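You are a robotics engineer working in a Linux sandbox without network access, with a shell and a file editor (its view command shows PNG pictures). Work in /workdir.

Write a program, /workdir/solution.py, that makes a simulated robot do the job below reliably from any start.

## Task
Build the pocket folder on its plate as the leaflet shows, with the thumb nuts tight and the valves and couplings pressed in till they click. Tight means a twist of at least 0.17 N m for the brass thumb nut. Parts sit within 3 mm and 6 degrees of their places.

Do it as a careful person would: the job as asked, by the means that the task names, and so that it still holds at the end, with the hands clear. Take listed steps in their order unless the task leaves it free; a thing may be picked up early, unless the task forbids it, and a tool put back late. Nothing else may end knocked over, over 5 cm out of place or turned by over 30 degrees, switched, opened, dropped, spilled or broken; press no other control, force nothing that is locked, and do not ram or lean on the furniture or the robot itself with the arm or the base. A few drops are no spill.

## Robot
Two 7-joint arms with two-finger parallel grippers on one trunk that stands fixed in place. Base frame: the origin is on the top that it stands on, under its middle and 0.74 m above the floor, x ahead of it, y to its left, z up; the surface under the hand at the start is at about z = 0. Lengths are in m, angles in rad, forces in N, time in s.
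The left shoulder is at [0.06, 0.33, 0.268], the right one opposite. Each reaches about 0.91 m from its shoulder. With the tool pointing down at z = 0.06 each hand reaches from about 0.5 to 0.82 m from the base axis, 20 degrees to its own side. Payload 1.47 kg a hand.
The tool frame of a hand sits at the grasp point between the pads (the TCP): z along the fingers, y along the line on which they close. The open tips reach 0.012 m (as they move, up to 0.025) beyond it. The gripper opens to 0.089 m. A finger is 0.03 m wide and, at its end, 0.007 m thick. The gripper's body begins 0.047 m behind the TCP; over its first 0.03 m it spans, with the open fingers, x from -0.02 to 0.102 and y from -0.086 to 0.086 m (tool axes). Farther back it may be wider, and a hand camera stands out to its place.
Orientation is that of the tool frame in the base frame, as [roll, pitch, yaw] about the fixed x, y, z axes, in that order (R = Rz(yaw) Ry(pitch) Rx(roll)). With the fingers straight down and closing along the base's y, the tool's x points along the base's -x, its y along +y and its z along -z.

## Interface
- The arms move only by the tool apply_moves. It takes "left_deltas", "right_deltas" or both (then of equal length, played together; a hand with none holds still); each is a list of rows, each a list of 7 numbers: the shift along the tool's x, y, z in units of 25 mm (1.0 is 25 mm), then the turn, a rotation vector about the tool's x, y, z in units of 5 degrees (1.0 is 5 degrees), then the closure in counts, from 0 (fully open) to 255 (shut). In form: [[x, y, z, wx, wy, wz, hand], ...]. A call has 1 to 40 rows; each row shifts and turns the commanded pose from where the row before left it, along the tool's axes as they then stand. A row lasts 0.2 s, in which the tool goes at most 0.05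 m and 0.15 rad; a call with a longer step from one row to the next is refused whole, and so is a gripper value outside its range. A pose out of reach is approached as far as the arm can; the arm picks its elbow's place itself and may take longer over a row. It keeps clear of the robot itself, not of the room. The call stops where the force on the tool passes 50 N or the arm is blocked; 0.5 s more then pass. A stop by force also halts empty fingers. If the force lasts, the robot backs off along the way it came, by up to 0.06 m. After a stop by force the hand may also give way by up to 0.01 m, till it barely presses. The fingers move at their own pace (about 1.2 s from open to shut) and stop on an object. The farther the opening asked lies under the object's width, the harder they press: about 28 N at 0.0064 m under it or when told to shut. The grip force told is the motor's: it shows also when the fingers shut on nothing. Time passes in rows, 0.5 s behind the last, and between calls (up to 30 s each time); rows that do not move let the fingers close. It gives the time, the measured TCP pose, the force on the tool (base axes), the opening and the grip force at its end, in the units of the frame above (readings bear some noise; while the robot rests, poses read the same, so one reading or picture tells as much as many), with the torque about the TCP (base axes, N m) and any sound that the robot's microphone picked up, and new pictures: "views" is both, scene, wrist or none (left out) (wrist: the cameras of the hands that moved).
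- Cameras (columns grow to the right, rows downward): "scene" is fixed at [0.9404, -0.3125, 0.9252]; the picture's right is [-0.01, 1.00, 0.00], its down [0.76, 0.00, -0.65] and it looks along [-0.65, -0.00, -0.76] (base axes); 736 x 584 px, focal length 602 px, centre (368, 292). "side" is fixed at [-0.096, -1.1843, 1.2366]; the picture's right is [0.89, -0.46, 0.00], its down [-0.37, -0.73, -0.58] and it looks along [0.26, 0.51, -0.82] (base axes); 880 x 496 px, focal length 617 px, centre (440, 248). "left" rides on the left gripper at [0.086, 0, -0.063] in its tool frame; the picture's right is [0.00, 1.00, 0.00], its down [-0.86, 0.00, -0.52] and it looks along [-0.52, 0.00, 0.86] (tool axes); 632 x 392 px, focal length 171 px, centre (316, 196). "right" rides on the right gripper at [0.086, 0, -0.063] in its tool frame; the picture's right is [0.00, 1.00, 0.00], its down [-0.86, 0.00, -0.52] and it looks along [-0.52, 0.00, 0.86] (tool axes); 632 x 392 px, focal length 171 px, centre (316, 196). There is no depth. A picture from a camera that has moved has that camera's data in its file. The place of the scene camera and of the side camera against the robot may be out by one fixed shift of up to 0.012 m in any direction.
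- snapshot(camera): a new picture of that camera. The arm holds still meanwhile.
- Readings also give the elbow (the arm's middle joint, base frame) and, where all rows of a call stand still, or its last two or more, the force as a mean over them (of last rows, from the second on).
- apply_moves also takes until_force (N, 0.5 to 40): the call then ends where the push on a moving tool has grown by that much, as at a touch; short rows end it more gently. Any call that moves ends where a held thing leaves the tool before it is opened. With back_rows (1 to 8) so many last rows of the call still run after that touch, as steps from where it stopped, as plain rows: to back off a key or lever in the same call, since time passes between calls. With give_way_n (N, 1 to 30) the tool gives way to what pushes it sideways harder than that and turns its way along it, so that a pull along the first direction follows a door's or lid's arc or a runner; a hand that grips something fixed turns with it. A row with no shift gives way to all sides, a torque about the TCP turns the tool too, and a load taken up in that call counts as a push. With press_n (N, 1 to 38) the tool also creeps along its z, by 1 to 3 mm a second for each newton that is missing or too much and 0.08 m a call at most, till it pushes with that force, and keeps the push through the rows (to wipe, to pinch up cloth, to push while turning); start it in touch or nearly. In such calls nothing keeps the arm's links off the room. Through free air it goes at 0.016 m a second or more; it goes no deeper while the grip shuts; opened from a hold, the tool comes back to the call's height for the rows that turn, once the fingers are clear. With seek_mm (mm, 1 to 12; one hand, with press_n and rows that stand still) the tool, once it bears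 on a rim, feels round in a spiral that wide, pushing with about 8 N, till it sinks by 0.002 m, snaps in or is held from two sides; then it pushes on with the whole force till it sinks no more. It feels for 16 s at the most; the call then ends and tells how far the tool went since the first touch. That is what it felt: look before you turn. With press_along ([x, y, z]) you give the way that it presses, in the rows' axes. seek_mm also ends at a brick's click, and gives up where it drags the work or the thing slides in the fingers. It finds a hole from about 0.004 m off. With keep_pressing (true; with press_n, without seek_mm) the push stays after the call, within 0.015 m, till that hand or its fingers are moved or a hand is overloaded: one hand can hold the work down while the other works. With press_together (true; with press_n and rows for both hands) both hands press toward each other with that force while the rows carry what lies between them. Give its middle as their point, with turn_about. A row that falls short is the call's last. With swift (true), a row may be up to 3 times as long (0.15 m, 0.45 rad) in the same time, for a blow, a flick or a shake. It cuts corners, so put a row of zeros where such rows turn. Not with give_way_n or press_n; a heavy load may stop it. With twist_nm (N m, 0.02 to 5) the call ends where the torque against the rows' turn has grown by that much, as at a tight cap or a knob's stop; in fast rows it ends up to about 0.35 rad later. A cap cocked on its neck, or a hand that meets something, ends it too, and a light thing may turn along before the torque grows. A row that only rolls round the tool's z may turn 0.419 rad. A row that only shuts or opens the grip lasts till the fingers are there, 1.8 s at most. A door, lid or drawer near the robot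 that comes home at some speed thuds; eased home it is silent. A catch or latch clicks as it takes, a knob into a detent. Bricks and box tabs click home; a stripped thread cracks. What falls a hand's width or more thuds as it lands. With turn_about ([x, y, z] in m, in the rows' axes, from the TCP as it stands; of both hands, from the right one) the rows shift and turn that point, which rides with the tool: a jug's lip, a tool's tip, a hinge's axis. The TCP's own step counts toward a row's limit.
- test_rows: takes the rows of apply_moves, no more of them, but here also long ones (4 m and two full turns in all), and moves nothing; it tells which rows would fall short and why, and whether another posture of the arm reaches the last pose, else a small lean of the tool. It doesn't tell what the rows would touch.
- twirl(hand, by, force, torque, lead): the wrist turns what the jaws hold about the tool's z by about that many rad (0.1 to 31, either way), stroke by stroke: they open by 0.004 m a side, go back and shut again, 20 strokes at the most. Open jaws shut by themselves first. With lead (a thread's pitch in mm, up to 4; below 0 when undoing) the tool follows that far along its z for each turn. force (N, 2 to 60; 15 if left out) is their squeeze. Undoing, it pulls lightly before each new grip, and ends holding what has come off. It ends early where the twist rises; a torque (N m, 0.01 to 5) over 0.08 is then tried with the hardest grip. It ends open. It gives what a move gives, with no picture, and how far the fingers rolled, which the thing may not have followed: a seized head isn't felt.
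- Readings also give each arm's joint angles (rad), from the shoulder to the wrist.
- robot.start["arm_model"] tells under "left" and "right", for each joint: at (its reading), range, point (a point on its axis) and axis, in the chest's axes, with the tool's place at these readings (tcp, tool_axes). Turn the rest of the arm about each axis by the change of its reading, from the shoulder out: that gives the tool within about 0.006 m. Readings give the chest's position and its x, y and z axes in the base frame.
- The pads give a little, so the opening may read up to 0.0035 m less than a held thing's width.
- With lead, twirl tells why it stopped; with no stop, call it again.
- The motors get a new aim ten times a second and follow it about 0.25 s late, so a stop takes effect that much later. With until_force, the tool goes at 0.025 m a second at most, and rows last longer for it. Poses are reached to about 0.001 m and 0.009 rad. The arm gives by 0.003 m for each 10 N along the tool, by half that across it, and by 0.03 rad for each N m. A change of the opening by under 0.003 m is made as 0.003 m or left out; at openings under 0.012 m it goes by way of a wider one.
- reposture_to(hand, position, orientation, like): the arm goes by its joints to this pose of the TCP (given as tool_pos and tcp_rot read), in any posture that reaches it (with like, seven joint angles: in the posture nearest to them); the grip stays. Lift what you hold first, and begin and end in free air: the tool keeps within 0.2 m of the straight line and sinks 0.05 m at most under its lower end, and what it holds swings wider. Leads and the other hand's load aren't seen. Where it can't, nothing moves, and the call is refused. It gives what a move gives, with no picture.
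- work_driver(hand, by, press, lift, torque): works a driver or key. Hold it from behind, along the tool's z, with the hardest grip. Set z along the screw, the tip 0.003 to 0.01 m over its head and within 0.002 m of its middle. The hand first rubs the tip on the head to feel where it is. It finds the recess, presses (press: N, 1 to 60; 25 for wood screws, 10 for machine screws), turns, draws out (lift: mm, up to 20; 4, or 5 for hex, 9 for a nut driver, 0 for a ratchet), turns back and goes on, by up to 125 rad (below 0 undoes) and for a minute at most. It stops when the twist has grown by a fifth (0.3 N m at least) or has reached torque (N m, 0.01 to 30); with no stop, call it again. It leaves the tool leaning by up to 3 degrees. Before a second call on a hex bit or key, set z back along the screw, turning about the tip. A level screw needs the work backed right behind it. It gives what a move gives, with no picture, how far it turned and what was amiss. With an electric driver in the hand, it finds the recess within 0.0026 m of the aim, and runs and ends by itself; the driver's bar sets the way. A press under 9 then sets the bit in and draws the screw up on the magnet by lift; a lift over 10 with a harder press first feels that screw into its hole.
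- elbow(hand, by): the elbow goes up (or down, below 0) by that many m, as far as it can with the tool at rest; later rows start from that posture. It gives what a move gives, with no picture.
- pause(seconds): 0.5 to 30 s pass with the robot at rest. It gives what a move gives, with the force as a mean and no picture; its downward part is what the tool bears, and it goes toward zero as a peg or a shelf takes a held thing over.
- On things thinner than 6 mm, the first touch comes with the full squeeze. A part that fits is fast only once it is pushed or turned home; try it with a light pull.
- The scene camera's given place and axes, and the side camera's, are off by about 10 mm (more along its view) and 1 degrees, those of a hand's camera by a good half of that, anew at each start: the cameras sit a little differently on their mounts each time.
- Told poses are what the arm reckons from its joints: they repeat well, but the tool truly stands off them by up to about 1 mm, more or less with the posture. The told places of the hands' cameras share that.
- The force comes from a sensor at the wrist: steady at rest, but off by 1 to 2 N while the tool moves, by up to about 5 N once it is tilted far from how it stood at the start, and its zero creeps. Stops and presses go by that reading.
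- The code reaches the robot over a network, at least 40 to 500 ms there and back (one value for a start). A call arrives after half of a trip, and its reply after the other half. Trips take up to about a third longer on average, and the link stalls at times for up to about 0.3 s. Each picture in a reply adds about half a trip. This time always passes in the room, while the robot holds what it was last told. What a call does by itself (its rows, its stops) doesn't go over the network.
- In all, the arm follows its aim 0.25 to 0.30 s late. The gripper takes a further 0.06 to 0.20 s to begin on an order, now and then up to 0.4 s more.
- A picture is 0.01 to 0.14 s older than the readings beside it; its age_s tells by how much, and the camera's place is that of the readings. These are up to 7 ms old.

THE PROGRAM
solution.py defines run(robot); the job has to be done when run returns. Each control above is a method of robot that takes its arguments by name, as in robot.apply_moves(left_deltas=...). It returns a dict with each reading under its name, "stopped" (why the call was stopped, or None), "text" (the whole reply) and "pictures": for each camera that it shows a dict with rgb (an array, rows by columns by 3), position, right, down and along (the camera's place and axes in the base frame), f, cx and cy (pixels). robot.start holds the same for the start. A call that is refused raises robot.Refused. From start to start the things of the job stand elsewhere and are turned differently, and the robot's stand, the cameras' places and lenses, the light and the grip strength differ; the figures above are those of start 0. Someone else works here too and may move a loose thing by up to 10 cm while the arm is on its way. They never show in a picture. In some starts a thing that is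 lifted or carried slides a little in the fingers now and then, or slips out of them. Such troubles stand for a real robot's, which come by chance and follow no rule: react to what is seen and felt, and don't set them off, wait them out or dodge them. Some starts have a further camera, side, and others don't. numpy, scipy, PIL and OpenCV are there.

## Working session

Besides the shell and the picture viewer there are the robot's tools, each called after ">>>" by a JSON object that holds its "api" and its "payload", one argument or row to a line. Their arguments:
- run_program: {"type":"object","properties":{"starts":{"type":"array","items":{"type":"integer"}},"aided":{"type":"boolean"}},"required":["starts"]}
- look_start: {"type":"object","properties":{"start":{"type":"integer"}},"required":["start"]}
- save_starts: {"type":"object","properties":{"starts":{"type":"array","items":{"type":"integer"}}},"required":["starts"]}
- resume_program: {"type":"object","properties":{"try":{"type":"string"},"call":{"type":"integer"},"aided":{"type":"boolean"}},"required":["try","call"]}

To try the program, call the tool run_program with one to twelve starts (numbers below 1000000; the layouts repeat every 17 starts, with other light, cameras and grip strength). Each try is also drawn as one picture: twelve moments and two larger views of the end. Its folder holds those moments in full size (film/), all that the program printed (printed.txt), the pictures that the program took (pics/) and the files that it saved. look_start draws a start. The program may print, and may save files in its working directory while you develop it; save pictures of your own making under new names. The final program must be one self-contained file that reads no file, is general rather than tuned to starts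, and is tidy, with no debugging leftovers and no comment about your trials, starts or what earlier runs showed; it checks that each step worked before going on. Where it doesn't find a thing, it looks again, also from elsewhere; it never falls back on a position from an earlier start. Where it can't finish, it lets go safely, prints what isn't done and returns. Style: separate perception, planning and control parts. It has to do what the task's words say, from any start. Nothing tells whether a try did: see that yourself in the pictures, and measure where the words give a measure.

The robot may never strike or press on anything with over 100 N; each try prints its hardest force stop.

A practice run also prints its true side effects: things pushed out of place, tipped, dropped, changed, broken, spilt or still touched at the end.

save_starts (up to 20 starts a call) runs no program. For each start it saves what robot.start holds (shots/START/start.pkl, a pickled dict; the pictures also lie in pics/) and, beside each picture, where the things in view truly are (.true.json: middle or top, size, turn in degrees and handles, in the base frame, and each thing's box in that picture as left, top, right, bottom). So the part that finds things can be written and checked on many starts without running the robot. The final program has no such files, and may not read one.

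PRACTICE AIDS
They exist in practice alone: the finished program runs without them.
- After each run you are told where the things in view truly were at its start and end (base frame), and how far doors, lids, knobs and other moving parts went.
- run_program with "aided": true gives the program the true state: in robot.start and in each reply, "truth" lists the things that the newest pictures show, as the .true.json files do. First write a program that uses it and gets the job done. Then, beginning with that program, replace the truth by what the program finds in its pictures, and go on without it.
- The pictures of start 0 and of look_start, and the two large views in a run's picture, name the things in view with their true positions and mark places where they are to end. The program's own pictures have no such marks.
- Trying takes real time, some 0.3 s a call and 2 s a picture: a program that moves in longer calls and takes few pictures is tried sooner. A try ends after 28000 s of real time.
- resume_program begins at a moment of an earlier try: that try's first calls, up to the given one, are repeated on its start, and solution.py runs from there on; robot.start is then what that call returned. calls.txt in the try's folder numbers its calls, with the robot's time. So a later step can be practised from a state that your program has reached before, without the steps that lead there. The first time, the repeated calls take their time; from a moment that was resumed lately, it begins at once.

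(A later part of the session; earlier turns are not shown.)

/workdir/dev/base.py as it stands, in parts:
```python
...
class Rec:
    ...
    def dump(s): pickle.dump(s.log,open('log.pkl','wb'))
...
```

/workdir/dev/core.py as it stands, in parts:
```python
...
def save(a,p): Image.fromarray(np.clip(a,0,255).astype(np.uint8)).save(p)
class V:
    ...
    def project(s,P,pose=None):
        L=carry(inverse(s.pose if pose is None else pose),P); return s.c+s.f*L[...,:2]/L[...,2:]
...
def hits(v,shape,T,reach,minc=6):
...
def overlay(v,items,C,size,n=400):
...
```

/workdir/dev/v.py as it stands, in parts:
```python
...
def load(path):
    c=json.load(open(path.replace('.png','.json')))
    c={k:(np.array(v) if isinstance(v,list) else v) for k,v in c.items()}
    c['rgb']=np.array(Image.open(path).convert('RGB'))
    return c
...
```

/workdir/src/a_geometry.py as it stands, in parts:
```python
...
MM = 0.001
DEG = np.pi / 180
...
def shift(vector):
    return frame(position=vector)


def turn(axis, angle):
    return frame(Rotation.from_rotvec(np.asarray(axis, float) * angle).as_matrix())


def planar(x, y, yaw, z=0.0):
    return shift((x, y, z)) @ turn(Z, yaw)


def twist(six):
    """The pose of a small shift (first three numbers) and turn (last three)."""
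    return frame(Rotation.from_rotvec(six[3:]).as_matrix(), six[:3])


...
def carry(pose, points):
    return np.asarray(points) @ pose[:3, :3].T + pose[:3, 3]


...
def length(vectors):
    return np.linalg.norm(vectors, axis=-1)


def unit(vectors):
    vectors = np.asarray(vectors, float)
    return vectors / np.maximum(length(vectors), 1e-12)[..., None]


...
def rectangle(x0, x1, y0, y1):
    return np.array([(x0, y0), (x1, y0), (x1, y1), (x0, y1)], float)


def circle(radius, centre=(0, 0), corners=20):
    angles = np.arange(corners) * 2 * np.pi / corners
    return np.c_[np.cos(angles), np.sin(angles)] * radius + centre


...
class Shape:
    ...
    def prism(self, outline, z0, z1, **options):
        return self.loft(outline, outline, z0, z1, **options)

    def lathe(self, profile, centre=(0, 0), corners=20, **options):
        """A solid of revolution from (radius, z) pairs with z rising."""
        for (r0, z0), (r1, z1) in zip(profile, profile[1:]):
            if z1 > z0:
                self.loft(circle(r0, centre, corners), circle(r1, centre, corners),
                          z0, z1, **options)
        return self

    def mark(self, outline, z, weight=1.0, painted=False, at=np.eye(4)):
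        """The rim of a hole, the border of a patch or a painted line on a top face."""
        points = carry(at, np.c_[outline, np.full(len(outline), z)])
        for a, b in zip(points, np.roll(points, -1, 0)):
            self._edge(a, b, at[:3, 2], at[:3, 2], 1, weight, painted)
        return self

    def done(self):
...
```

View /workdir/pics/leaf.png

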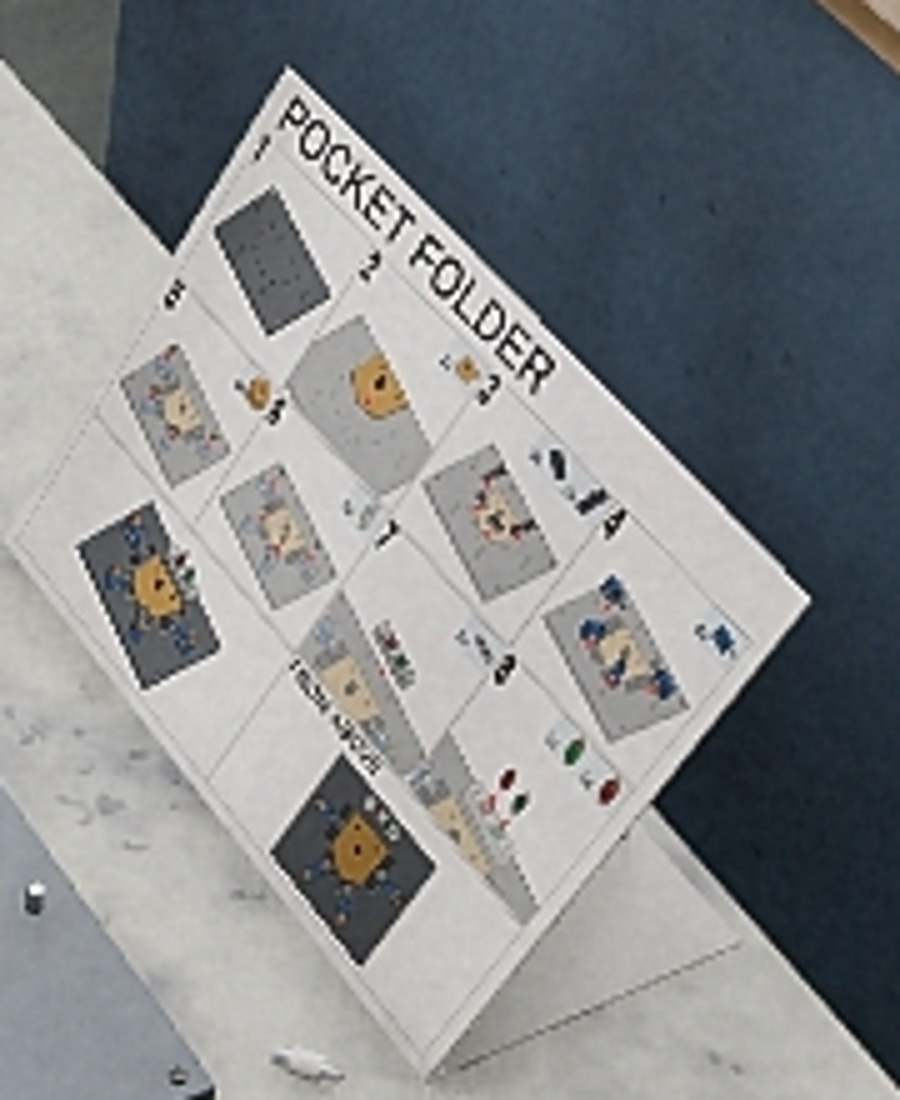

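```bash
cd /workdir; cat > dev/look.py <<'EOF'
exec(open('/workdir/dev/core.py').read())
L=pickle.load(open('/workdir/runs/004_start3/log.pkl','rb'))
vs=[V(l['pic']) for l in L]
Xl=twist(np.array([-3.9,3.3,3.9,-6.5,7.9,-1.0])*1e-3)
for v,l in zip(vs,L):
    if l['side']=='left': v.pose=v.told@Xl
rows=[]
for a,b,C,s in [(18,23,(0.384,0.512,0.01),0.12),(23,28,(0.225,0.597,0.01),0.08),(28,33,(0.328,0.692,0.01),0.15),(33,38,(0.564,0.542,0.01),0.19)]:
    rows.append(np.hstack([overlay(v,[],np.array(C),s,300) for v in vs[a:b]]))
save(np.vstack(rows),'/workdir/pics/a.png')
rows=[]
for a,b,C,s in [(38,43,(0.403,-0.308,0.015),0.12),(43,48,(0.354,-0.213,0.007),0.06),(47,52,(0.183,-0.041,0.007),0.06),(52,57,(0.298,-0.15,0.008),0.07),(57,62,(0.436,-0.103,0.01),0.19)]:
    rows.append(np.hstack([overlay(v,[],np.array(C),s,300) for v in vs[a:b]]))
save(np.vstack(rows),'/workdir/pics/b.png')
for i,l in enumerate(L): print(i,l['tag'],l['side'],np.round(l['pic']['position'],3),np.round(l['pic']['along'],2))
EOF
python dev/look.py
```

```text
0 plate left [0.232 0.199 0.212] [ 0.52 -0.   -0.86]
1 plate left [0.343 0.2   0.296] [ 0.04  0.   -1.  ]
2 plate left [0.195 0.199 0.154] [ 0.74 -0.   -0.67]
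3 plate left [0.27  0.14  0.182] [ 0.37  0.37 -0.85]
4 plate left [0.33  0.126 0.162] [ 0.    0.52 -0.86]
5 plate left [0.331 0.187 0.242] [-0.    0.14 -0.99]
6 plate left [0.404 0.2   0.163] [-0.52  0.   -0.86]
7 plate left [0.353 0.18  0.206] [-0.18  0.17 -0.97]
8 plate left [0.278 0.253 0.163] [ 0.36 -0.37 -0.86]
9 plate left [0.33  0.265 0.142] [-0.   -0.52 -0.86]
10 plate left [0.329 0.213 0.231] [ 0.   -0.14 -0.99]
11 plate left [0.384 0.251 0.162] [-0.38 -0.34 -0.86]
12 pins left [0.35  0.149 0.13 ] [ 0.52  0.   -0.85]
13 pins left [0.351 0.26  0.131] [ 0.52 -0.   -0.86]
14 pins left [0.301 0.22  0.131] [ 0.    0.52 -0.86]
15 pins left [0.298 0.18  0.131] [ 0.   -0.51 -0.86]
16 pins left [0.29  0.25  0.131] [-0.52  0.   -0.86]
17 pins left [0.28  0.182 0.13 ] [-0.44 -0.27 -0.86]
18 long left [0.318 0.535 0.11 ] [ 0.48 -0.18 -0.86]
19 long left [0.361 0.446 0.111] [ 0.18  0.49 -0.86]
20 long left [0.451 0.488 0.111] [-0.48  0.18 -0.86]
21 long left [0.408 0.578 0.11 ] [-0.18 -0.48 -0.86]
22 long left [0.385 0.511 0.111] [ 0.18  0.48 -0.86]
23 short left [0.205 0.53  0.112] [ 0.15  0.49 -0.86]
24 short left [0.292 0.577 0.11 ] [-0.49  0.16 -0.86]
25 short left [0.246 0.665 0.11 ] [-0.15 -0.49 -0.86]
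26 short left [0.158 0.617 0.11 ] [ 0.49 -0.15 -0.86]
27 short left [0.227 0.598 0.111] [-0.49  0.16 -0.86]
28 manifold left [0.262 0.669 0.111] [ 0.49  0.17 -0.86]
29 manifold left [0.351 0.625 0.11 ] [-0.17  0.49 -0.86]
30 manifold left [0.395 0.716 0.111] [-0.49 -0.16 -0.86]
31 manifold left [0.305 0.758 0.111] [ 0.16 -0.49 -0.86]
32 manifold left [0.328 0.691 0.11 ] [-0.16  0.49 -0.85]
33 template left [0.486 0.54  0.111] [ 0.52 -0.   -0.86]
34 template left [0.566 0.465 0.11 ] [ 0.    0.52 -0.86]
35 template left [0.641 0.542 0.111] [-0.52  0.   -0.86]
36 template left [0.564 0.619 0.11 ] [-0.   -0.52 -0.85]
37 template left [0.565 0.541 0.11 ] [ 0.    0.52 -0.86]
38 cyl right [ 0.364 -0.356  0.112] [ 0.33  0.4  -0.86]
39 cyl right [ 0.451 -0.348  0.111] [-0.4   0.33 -0.86]
40 cyl right [ 0.442 -0.26   0.111] [-0.32 -0.4  -0.86]
41 cyl right [ 0.354 -0.268  0.111] [ 0.4  -0.33 -0.85]
42 cyl right [ 0.402 -0.308  0.111] [ 0.33  0.4  -0.85]
43 valve right [ 0.282 -0.213  0.111] [ 0.52  0.   -0.86]
44 valve right [ 0.354 -0.285  0.112] [ 0.    0.52 -0.86]
45 valve right [ 0.425 -0.213  0.111] [-0.51 -0.   -0.86]
46 valve right [ 0.354 -0.14   0.111] [ 0.   -0.52 -0.85]
47 valve right [ 0.353 -0.212  0.111] [ 0.52 -0.   -0.85]
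48 nut right [ 0.143 -0.102  0.111] [ 0.28  0.44 -0.85]
49 nut right [ 0.244 -0.08   0.112] [-0.43  0.28 -0.86]
50 nut right [0.223 0.019 0.111] [-0.28 -0.43 -0.86]
51 nut right [ 0.122 -0.001  0.112] [ 0.44 -0.28 -0.86]
52 red right [ 0.234 -0.135  0.111] [ 0.52  0.   -0.86]
53 red right [ 0.304 -0.207  0.112] [ 0.    0.52 -0.86]
54 red right [ 0.377 -0.135  0.112] [-0.52  0.   -0.85]
55 red right [ 0.305 -0.063  0.112] [-0.   -0.52 -0.86]
56 red right [ 0.304 -0.136  0.112] [ 0.52  0.   -0.85]
57 rack right [ 0.37  -0.11   0.111] [ 0.52  0.   -0.86]
58 rack right [ 0.439 -0.18   0.111] [ 0.    0.52 -0.86]
59 rack right [ 0.51  -0.111  0.111] [-0.52  0.   -0.86]
60 rack right [ 0.44  -0.04   0.112] [ 0.   -0.51 -0.86]
61 rack right [ 0.439 -0.11   0.111] [ 0.52 -0.01 -0.86]
```

View /workdir/pics/a.png

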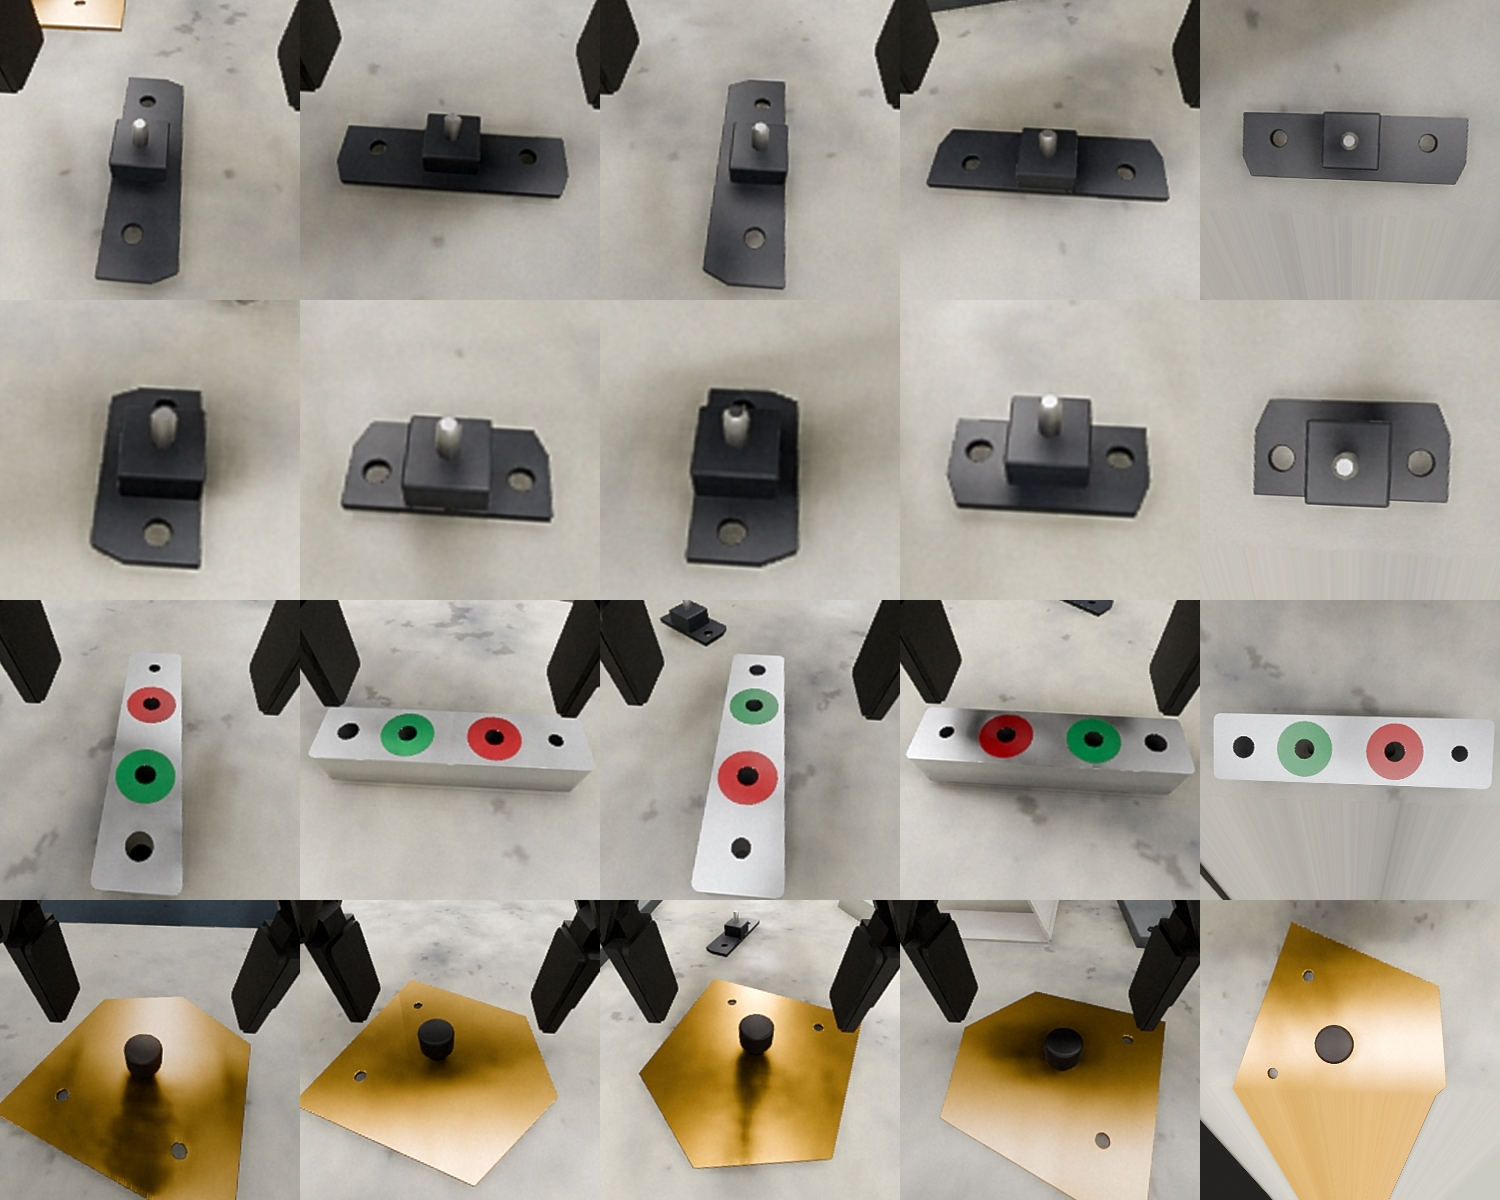

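View /workdir/pics/b.png

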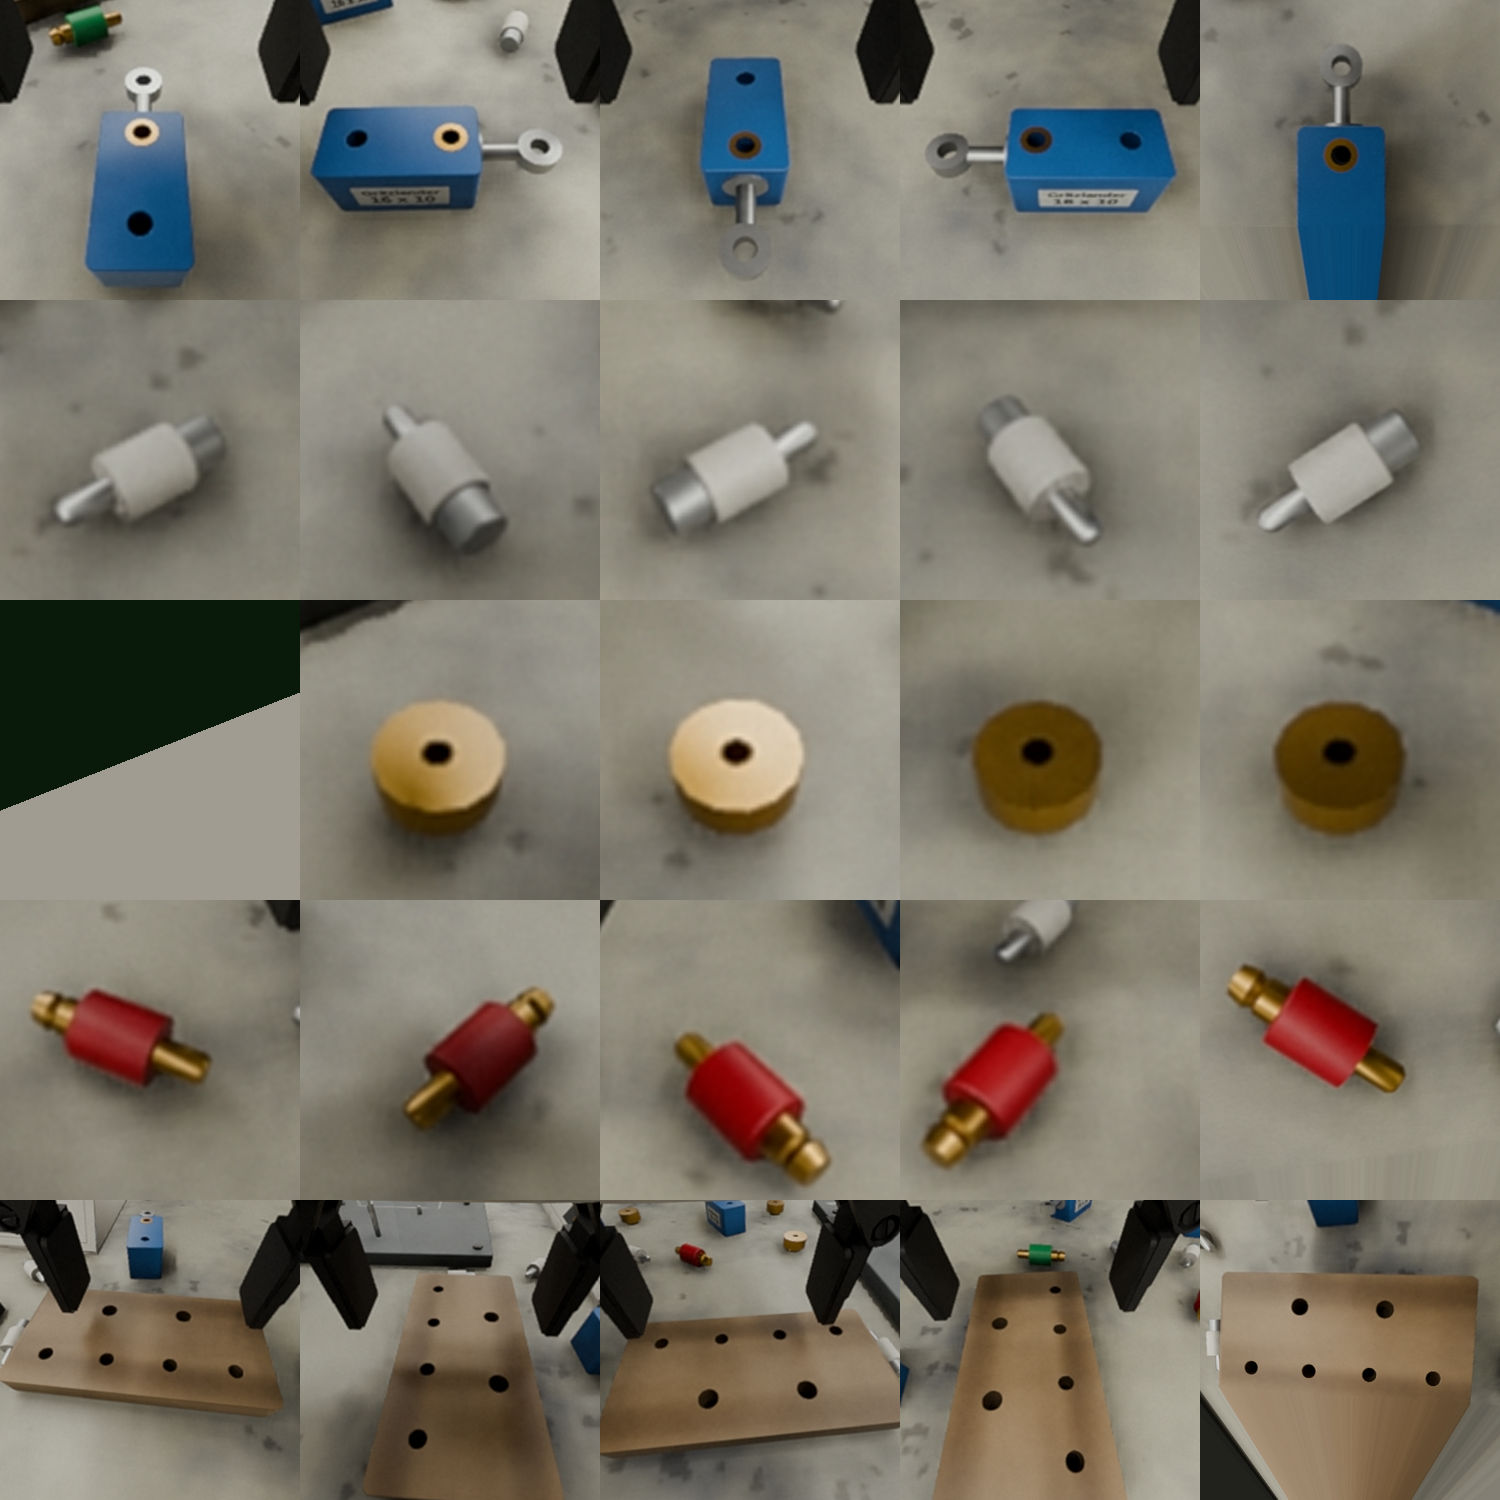

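```bash
cd /workdir; cat > dev/ba_parts.py <<'EOF'
exec(open('/workdir/dev/core.py').read())
L=pickle.load(open('/workdir/runs/004_start3/log.pkl','rb'))
vs=[V(l['pic']) for l in L]
def rounded(x0,x1,y0,y1,r):
    out=[]
    for cx,cy,a in ((x1-r,y0+r,-90),(x1-r,y1-r,0),(x0+r,y1-r,90),(x0+r,y0+r,180)):
        out+= [(cx+r*np.cos((a+k)*DEG),cy+r*np.sin((a+k)*DEG)) for k in (0,45,90)]
    return np.array(out)
class S2(Shape):
    # fixed point counts so that dimensions can be differentiated
    counts=None
    def _edge(self,a,b,fa,fb,sharp,weight,painted=False):
        if weight:
            if self.counts is not None: count=self.counts[len(self.used)]
            else: count=max(1,round(length(b-a)/self.spacing))
            self.used.append(count)
            for share in (np.arange(count)+0.5)/count:
                self._rows.append(np.r_[(a+share*(b-a))*MM,unit(b-a),fa,fb,sharp,weight,painted])
def bar(s,d):
    h=d['h'];s.prism(np.array([(-h+d['cx'],-d['w']),(h-d['cx'],-d['w']),(h,d['cy']),(h,d['w']),(-h,d['w']),(-h,d['cy'])]),0,d['t'],rims=(0,0))
    s.prism(rectangle(-d['b'],d['b'],d['b0'],d['b1']),d['t'],d['bz'],rims=(None,0.3))
    s.lathe([(d['pr'],d['bz']),(d['pr'],d['pz']-1),(d['pr']-1,d['pz'])],centre=(0,d['py']),rims=(0,0))
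    for k in (-1,1): s.mark(circle(d['hr'],(k*d['hx'],d['hy'])),d['t'],0.5)
def manifold(s,d):
    s.prism(rounded(-d['h'],d['h'],-d['w'],d['w'],3),0,d['t'],rims=(0,1))
    for k in (-1,1): s.mark(circle(d['rr'],(k*d['rx'],0),32),d['t']); s.mark(circle(d['pr'],(k*d['rx'],0)),d['t'])
    s.mark(circle(d['r1'],(d['x1'],0)),d['t']); s.mark(circle(d['r2'],(d['x2'],0)),d['t'])
def template(s,d):
    s.prism(np.array([(0,d['tip']),(d['w1'],d['y1']),(d['w0'],d['y0']),(-d['w0'],d['y0']),(-d['w1'],d['y1'])]),0,d['t'],rims=(0,0))
    s.lathe([(d['k0'],d['t']),(d['k0'],d['kz']),(d['k1'],d['kz']),(d['k1'],d['kt']-1.5),(d['k1']-1.5,d['kt'])],centre=(0,d['ky']),rims=(0,0))
    for k in (-1,1): s.mark(circle(d['hr'],(k*d['hx'],d['hy'])),d['t'],0.5)
def cyl(s,d):
    s.prism(rounded(-d['w'],d['w'],d['y0'],d['y1'],2),0,d['t'],rims=(0,0.3))
    s.mark(circle(d['hr'],(0,d['hy'])),d['t']); s.mark(circle(d['pr'],(0,d['py'])),d['t']); s.mark(circle(d['rr'],(0,d['py'])),d['t'])
    s.lathe([(d['er'],d['e0']),(d['er'],d['e1'])],centre=(0,d['ey']),rims=(0,0.5)); s.mark(circle(d['eh'],(0,d['ey'])),d['e1'])
    s.lathe([(d['ro'],d['y1']+2),(d['ro'],d['ey']-d['er'])],at=shift((0,0,d['rz']))@turn(X,-np.pi/2),rims=(None,None))
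def valve(s,d):
    at=shift((0,0,7))@turn(Y,np.pi/2)
    s.lathe([(d['sr']-1,d['s0']),(d['sr'],d['s0']+1.5),(d['sr'],d['b0']),(d['br'],d['b0']),(d['br'],d['b1']),(d['kr'],d['b1']),(d['kr'],d['k1'])],at=at,rims=(0.3,0.3))
def coup(s,d):
    at=shift((0,0,d['br']))@turn(Y,np.pi/2)
    s.lathe([(d['sr']-1,d['s0']),(d['sr'],d['s0']+1.5),(d['sr'],d['b0']),(d['br'],d['b0']),(d['br'],d['b1']),(d['kr'],d['b1']),(d['kr'],d['k1']-3),(d['kr']-1,d['k1'])],at=at,rims=(0.3,0.3))
def nut(s,d):
    s.lathe([(d['r'],0),(d['r'],d['t'])],rims=(0,0.5)); s.mark(circle(d['hr']),d['t'])
def rack(s,d):
    s.prism(rounded(-d['h'],d['h'],-d['w'],d['w'],3),0,d['t'],rims=(0,0.5))
    for k in (-1.5,-.5,.5,1.5): s.mark(circle(d['r1'],(k*d['s1'],d['y1'])),d['t'])
    for k in (-.5,.5): s.mark(circle(d['r2'],(k*d['s2'],d['y2'])),d['t'])
O=dict(
 long=(bar,dict(h=48,w=14,cx=5,cy=-1,t=3,b=11,b0=-8,b1=14,bz=14,pr=3,pz=27,py=3,hr=3.5,hx=32,hy=3),(0.384,0.512,-20*DEG),range(18,23)),
 short=(bar,dict(h=28,w=14,cx=5,cy=-1,t=3,b=11,b0=-8,b1=14,bz=14,pr=3,pz=27,py=3,hr=3.5,hx=20,hy=3),(0.225,0.597,-107*DEG),range(23,28)),
 manifold=(manifold,dict(h=62,w=15,t=22,rr=12,rx=20,pr=4,r1=3.5,x1=-48,r2=5,x2=48),(0.328,0.692,-161*DEG),range(28,33)),
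 template=(template,dict(tip=-69,w1=60,y1=-39,w0=66,y0=69,t=2,k0=7,kz=14,k1=11,kt=25,ky=10,hr=3.5,hx=36.5,hy=45),(0.564,0.542,70*DEG),range(33,38)),
 cyl=(cyl,dict(w=15,y0=-43.5,y1=14.5,t=30,hr=3.5,hy=-29,pr=3.2,py=5,rr=6,er=7.5,e0=14,e1=21,ey=36,eh=3.5,ro=2.5,rz=17),(0.403,-0.308,141*DEG),range(38,43)),
 valve=(valve,dict(sr=2.7,s0=-17.5,b0=-5.5,br=7,b1=9.5,kr=5.5,k1=17.5),(0.354,-0.213,-57*DEG),range(43,48)),
 nut=(nut,dict(r=12.5,t=14,hr=3),(0.183,-0.041,0),range(48,52)),
 red=(coup,dict(sr=3.7,s0=-22,b0=-9,br=8,b1=9,kr=4.5,k1=22),(0.298,-0.15,60*DEG),range(52,57)),
 rack=(rack,dict(h=75,w=37,t=14,r1=4,s1=36,y1=17,r2=5,s2=50,y2=-17),(0.436,-0.103,80*DEG),range(57,62)))
counts={}
def build(k,d):
    s=S2(1.5); s.used=[]; s.counts=counts.get(k); O[k][0](s,d); counts[k]=s.used; return s.done()
Xl=twist(np.array([-3.9,3.3,3.9,-6.5,7.9,-1.0])*1e-3)
if __name__=='__main__':
    for v,l in zip(vs,L):
        if l['side']=='left': v.pose=v.told@Xl
    rows=[]
    for k,(f,d,p,idx) in O.items():
        s=build(k,d); T=planar(*p); idx=list(idx)+[idx[-1]]
        rows.append(np.hstack([overlay(vs[i],[(s,T)],carry(T,s.middle),s.radius*2.3+0.01,300) for i in idx[:5]]))
    save(np.vstack(rows[:4]),'/workdir/pics/a.png'); save(np.vstack(rows[4:]),'/workdir/pics/b.png')
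EOF
python dev/ba_parts.py
```

```text
(no output)
```

View /workdir/pics/a.png

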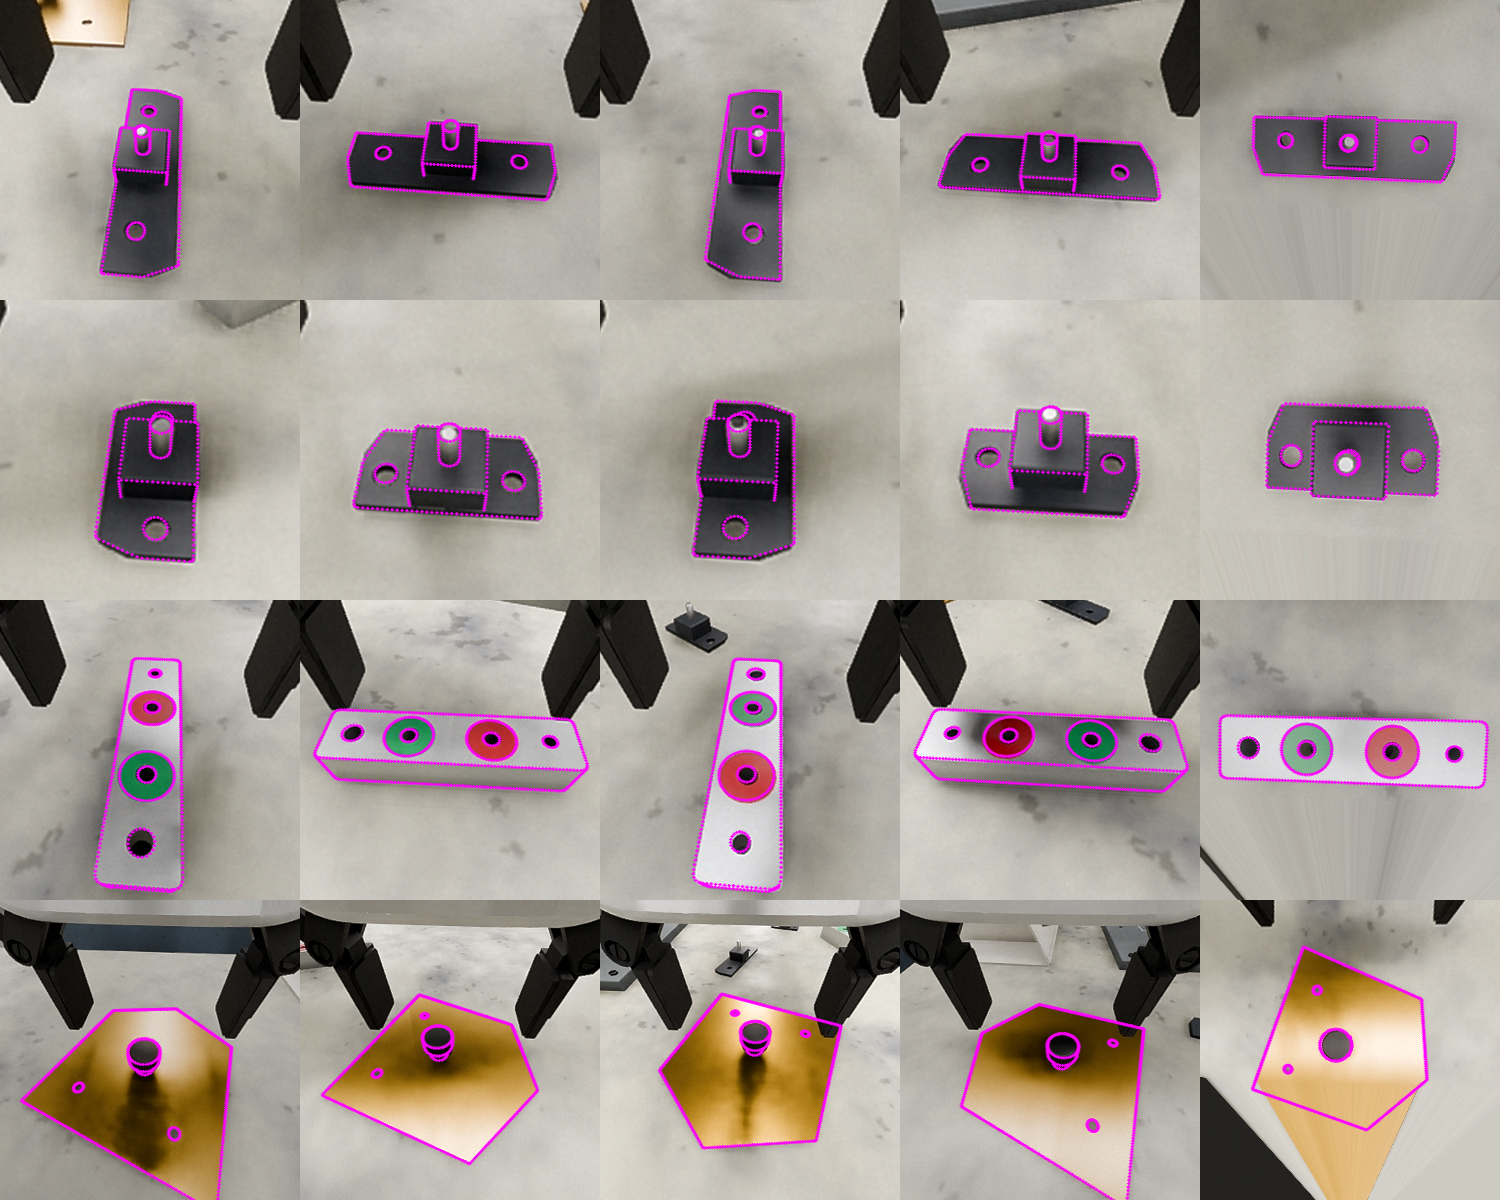

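View /workdir/pics/b.png

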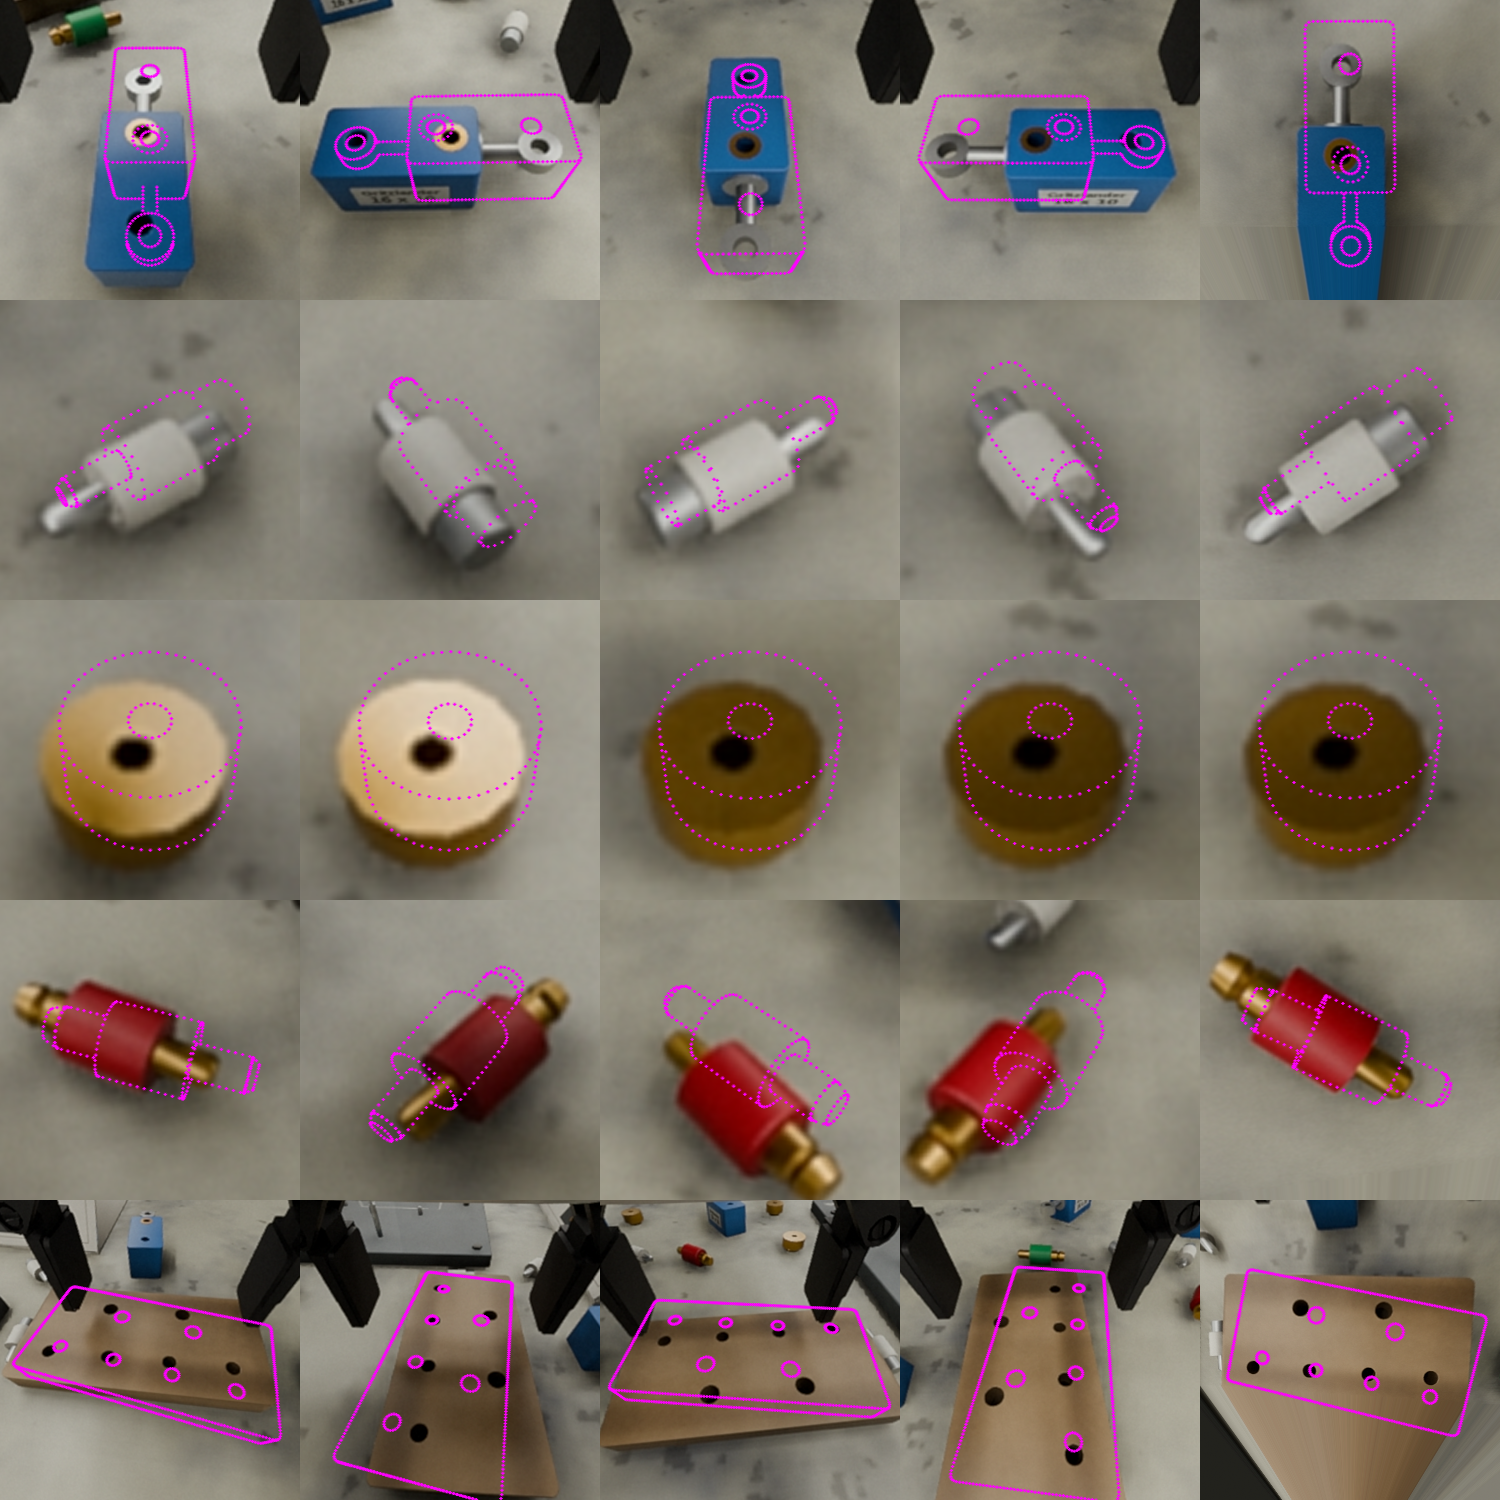

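```bash
cd /workdir; cat > dev/ba_parts2.py <<'EOF'
__name__='x'
exec(open('/workdir/dev/ba_parts.py').read())
O['cyl']=O['cyl'][:2]+((0.403,-0.308,-39*DEG),O['cyl'][3])
O['rack']=O['rack'][:2]+((0.437,-0.103,90*DEG),O['rack'][3])
O['red']=O['red'][:2]+((0.298,-0.144,62*DEG),O['red'][3])
side=sys.argv[1]
names=['long','short','manifold','template'] if side=='left' else ['cyl','valve','nut','red','rack']
X0=np.array([-3.9,3.3,3.9,-6.5,7.9,-1.0])*1e-3 if side=='left' else np.array([2.3,-4,0,0,0,0])*1e-3
sl={};x=list(X0);kind=['X']*3+['XR']*3
for k in names:
    f,d,p,idx=O[k]; sl[k]=len(x); x+=list(p)+list(d.values())+[0]*(6*len(idx)); kind+=['p']*3+['d']*len(d)+(['v']*3+['vr']*3)*len(idx)
x=np.array(x,float);x0=x.copy();kind=np.array(kind)
eps=np.where(kind=='d',1e-3,1e-6)
cache={}
def setup(x,k):
    f,d,p,idx=O[k];i=sl[k]; key=(k,)+tuple(x[i+3:i+3+len(d)])
    if key not in cache: cache[key]=build(k,dict(zip(d,key[1:])))
    for j,e in zip(idx,x[i+3+len(d):i+3+len(d)+6*len(idx)].reshape(-1,6)): vs[j].pose=vs[j].told@twist(e)@twist(x[:6])
    return cache[key],planar(*x[i:i+3])
def run(x,sig,reaches,use=names):
    ps=np.array([sig[k] for k in kind])
    for reach in reaches:
        Hs={}
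        for k in use:
            s,T=setup(x,k); Hs[k]=[hits(vs[j],s,T,reach) for j in O[k][3]]
        def fun(x,k):
            s,T=setup(x,k)
            return np.concatenate([((vs[j].project(carry(T,s.points[i]))-uv)*n).sum(1) for j,(i,w,uv,n) in zip(O[k][3],Hs[k])]),np.concatenate([h[1] for h in Hs[k]])
        c=max(0.5,reach/4)
        for it in range(2):
            H=np.diag(1/ps**2); g=(x-x0)/ps**2; out=[]
            for k in use:
                r,w=fun(x,k); cols=list(range(6))+list(range(sl[k],sl[k]+3+len(O[k][1])+6*len(O[k][3])))
                J=np.stack([(fun(x+np.eye(len(x))[m]*eps[m],k)[0]-r)/eps[m] for m in cols],1); W=w/(1+(r/c)**2)/0.25
                H[np.ix_(cols,cols)]+=J.T@(J*W[:,None]); g[cols]+=J.T@(W*r); out.append(np.sqrt(np.average(np.minimum(r*r,1),weights=w)))
            x=x-np.linalg.solve(H,g)
        print(reach,np.round(out,2),x[:6]*1000)
    return x,np.sqrt(np.diag(np.linalg.inv(H)))
if side=='right':
    x,sd=run(x,dict(X=.005,XR=.003,p=.1,d=1.,v=1e-5,vr=1e-5),[7,5,4],['cyl','nut','valve'])
    x,sd=run(x,dict(X=.005,XR=.005,p=.1,d=2.,v=1e-5,vr=1e-5),[9,7,5,4])
x,sd=run(x,dict(X=.005 if side=='right' else 3e-4,XR=.01 if side=='right' else 1e-3,p=.1,d=2.,v=3e-4,vr=1e-3),[3,2,2,1.5])
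rows=[]
for k in names:
    f,d,p,idx=O[k];i=sl[k]; print(k,x[i:i+2],x[i+2]/DEG,' '.join('%s=%.2f(%.2f)'%(n,a,b) for n,a,b in zip(d,x[i+3:],sd[i+3:])))
    s,T=setup(x,k); idx=list(idx)+[idx[-1]]
    rows.append(np.hstack([overlay(vs[i],[(s,T)],carry(T,s.middle),s.radius*2.0+0.006,300) for i in idx[:5]]))
save(np.vstack(rows),'/workdir/pics/%s.png'%('a' if side=='left' else 'b'))
pickle.dump({j:vs[j].pose for k in names for j in O[k][3]},open('/workdir/dev/poses_%s.pkl'%side,'wb'))
EOF
(python dev/ba_parts2.py left > /tmp/l.txt &  python dev/ba_parts2.py right > /tmp/r.txt; wait); cat /tmp/l.txt /tmp/r.txt
```

```text
3 [0.44 0.47 0.3  0.36] [-3.8546  3.4727  3.8604 -6.4048  7.583  -1.4248]
2 [0.39 0.4  0.26 0.29] [-3.8818  3.4949  3.847  -6.5768  7.7654 -1.3083]
2 [0.38 0.37 0.25 0.29] [-3.8474  3.5201  3.8438 -6.5073  7.502  -1.3735]
1.5 [0.34 0.31 0.22 0.28] [-3.8376  3.5016  3.8467 -6.7285  7.4355 -1.4071]
long [0.3848 0.5125] -20.062025284678587 h=48.06(0.12) w=14.04(0.04) cx=4.11(0.08) cy=-4.98(0.19) t=2.94(0.14) b=10.87(0.05) b0=-7.96(0.05) b1=13.88(0.06) bz=14.79(0.13) pr=2.45(0.03) pz=27.12(0.14) py=2.42(0.04) hr=3.74(0.04) hx=32.11(0.09) hy=2.94(0.06)
short [0.2253 0.5969] -106.86037907110693 h=27.94(0.08) w=13.97(0.05) cx=4.03(0.09) cy=-4.93(0.21) t=3.10(0.16) b=10.92(0.04) b0=-7.96(0.06) b1=13.86(0.05) bz=15.01(0.13) pr=2.98(0.03) pz=25.99(0.14) py=3.01(0.04) hr=3.54(0.04) hx=19.85(0.08) hy=2.89(0.06)
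manifold [0.3281 0.6926] -161.04451132833864 h=61.64(0.13) w=14.95(0.03) t=22.25(0.10) rr=12.38(0.03) rx=19.90(0.05) pr=4.40(0.02) r1=3.43(0.03) x1=-47.69(0.11) r2=4.97(0.03) x2=47.70(0.11)
template [0.5642 0.5422] 70.21724010916961 tip=-68.95(0.92) w1=59.94(0.16) y1=-38.78(0.90) w0=65.86(0.18) y0=69.18(0.91) t=1.80(0.30) k0=7.18(0.13) kz=9.53(0.31) k1=10.86(0.03) kt=24.24(0.25) ky=9.26(0.90) hr=3.73(0.04) hx=36.12(0.11) hy=45.30(0.90)
7 [0.89 0.92 0.9 ] [ 1.744  -4.154  -1.576  -4.8266  0.5179  5.3098]
5 [0.78 0.85 0.86] [ 1.9621 -3.912  -2.211  -5.5992 -2.9778  6.8473]
4 [0.74 0.76 0.78] [ 2.0478 -3.8077 -2.7757 -6.2967 -4.5148  5.8431]
9 [0.88 0.92 0.83 0.94 0.89] [ 0.9425 -2.7711 -4.2913 -4.1342  2.5207 -0.0499]
7 [0.85 0.91 0.81 0.87 0.85] [ 0.6887 -2.5875 -3.9828 -6.2391  4.4531 -3.1043]
5 [0.8  0.87 0.73 0.79 0.67] [ 0.3186 -2.0923 -2.935  -4.8956  6.6477 -3.7672]
4 [0.77 0.79 0.69 0.69 0.61] [ 0.1394 -1.954  -1.9596 -4.8287  7.5778 -5.4952]
3 [0.7  0.73 0.59 0.6  0.51] [ 0.2797 -1.4766 -1.9089 -1.9259  5.5812 -6.8913]
2 [0.61 0.59 0.52 0.54 0.43] [ 0.2248 -1.6147 -1.2942 -2.4483  5.9612 -8.0075]
2 [0.57 0.52 0.5  0.53 0.42] [ 0.137  -1.6809 -1.0044 -2.6434  6.658  -8.5322]
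1.5 [0.49 0.46 0.47 0.48 0.34] [ 0.043  -1.8925 -0.8083 -4.0603  7.5103 -8.4035]
cyl [ 0.4021 -0.3084] -38.865677120645785 w=11.71(0.07) y0=-44.04(0.91) y1=15.89(0.90) t=32.37(0.18) hr=6.40(0.12) hy=-27.99(0.91) pr=4.88(0.07) py=4.79(0.90) rr=4.89(0.07) er=5.01(0.06) e0=17.70(0.25) e1=18.33(0.18) ey=34.36(0.90) eh=0.01(0.05) ro=1.13(0.06) rz=12.81(0.20)
valve [ 0.3535 -0.2135] -56.84321494239047 sr=3.25(0.09) s0=-14.59(1.01) b0=-4.02(1.03) br=10.90(0.11) b1=9.99(1.01) kr=0.88(0.11) k1=12.63(1.01)
nut [ 0.1829 -0.0411] -1.6162063037845438 r=9.87(0.10) t=20.21(0.22) hr=0.00(0.06)
red [ 0.3009 -0.1439] 54.46177978112265 sr=2.89(0.07) s0=-21.20(1.00) b0=-8.87(1.00) br=8.56(0.05) b1=10.92(1.00) kr=4.79(0.06) k1=19.15(1.00)
rack [ 0.4413 -0.1   ] 90.2846773217278 h=73.40(0.25) w=38.54(0.13) t=14.74(0.17) r1=0.00(0.02) s1=36.97(0.12) y1=18.68(0.08) r2=0.01(0.06) s2=51.55(0.24) y2=-17.00(0.13)
```

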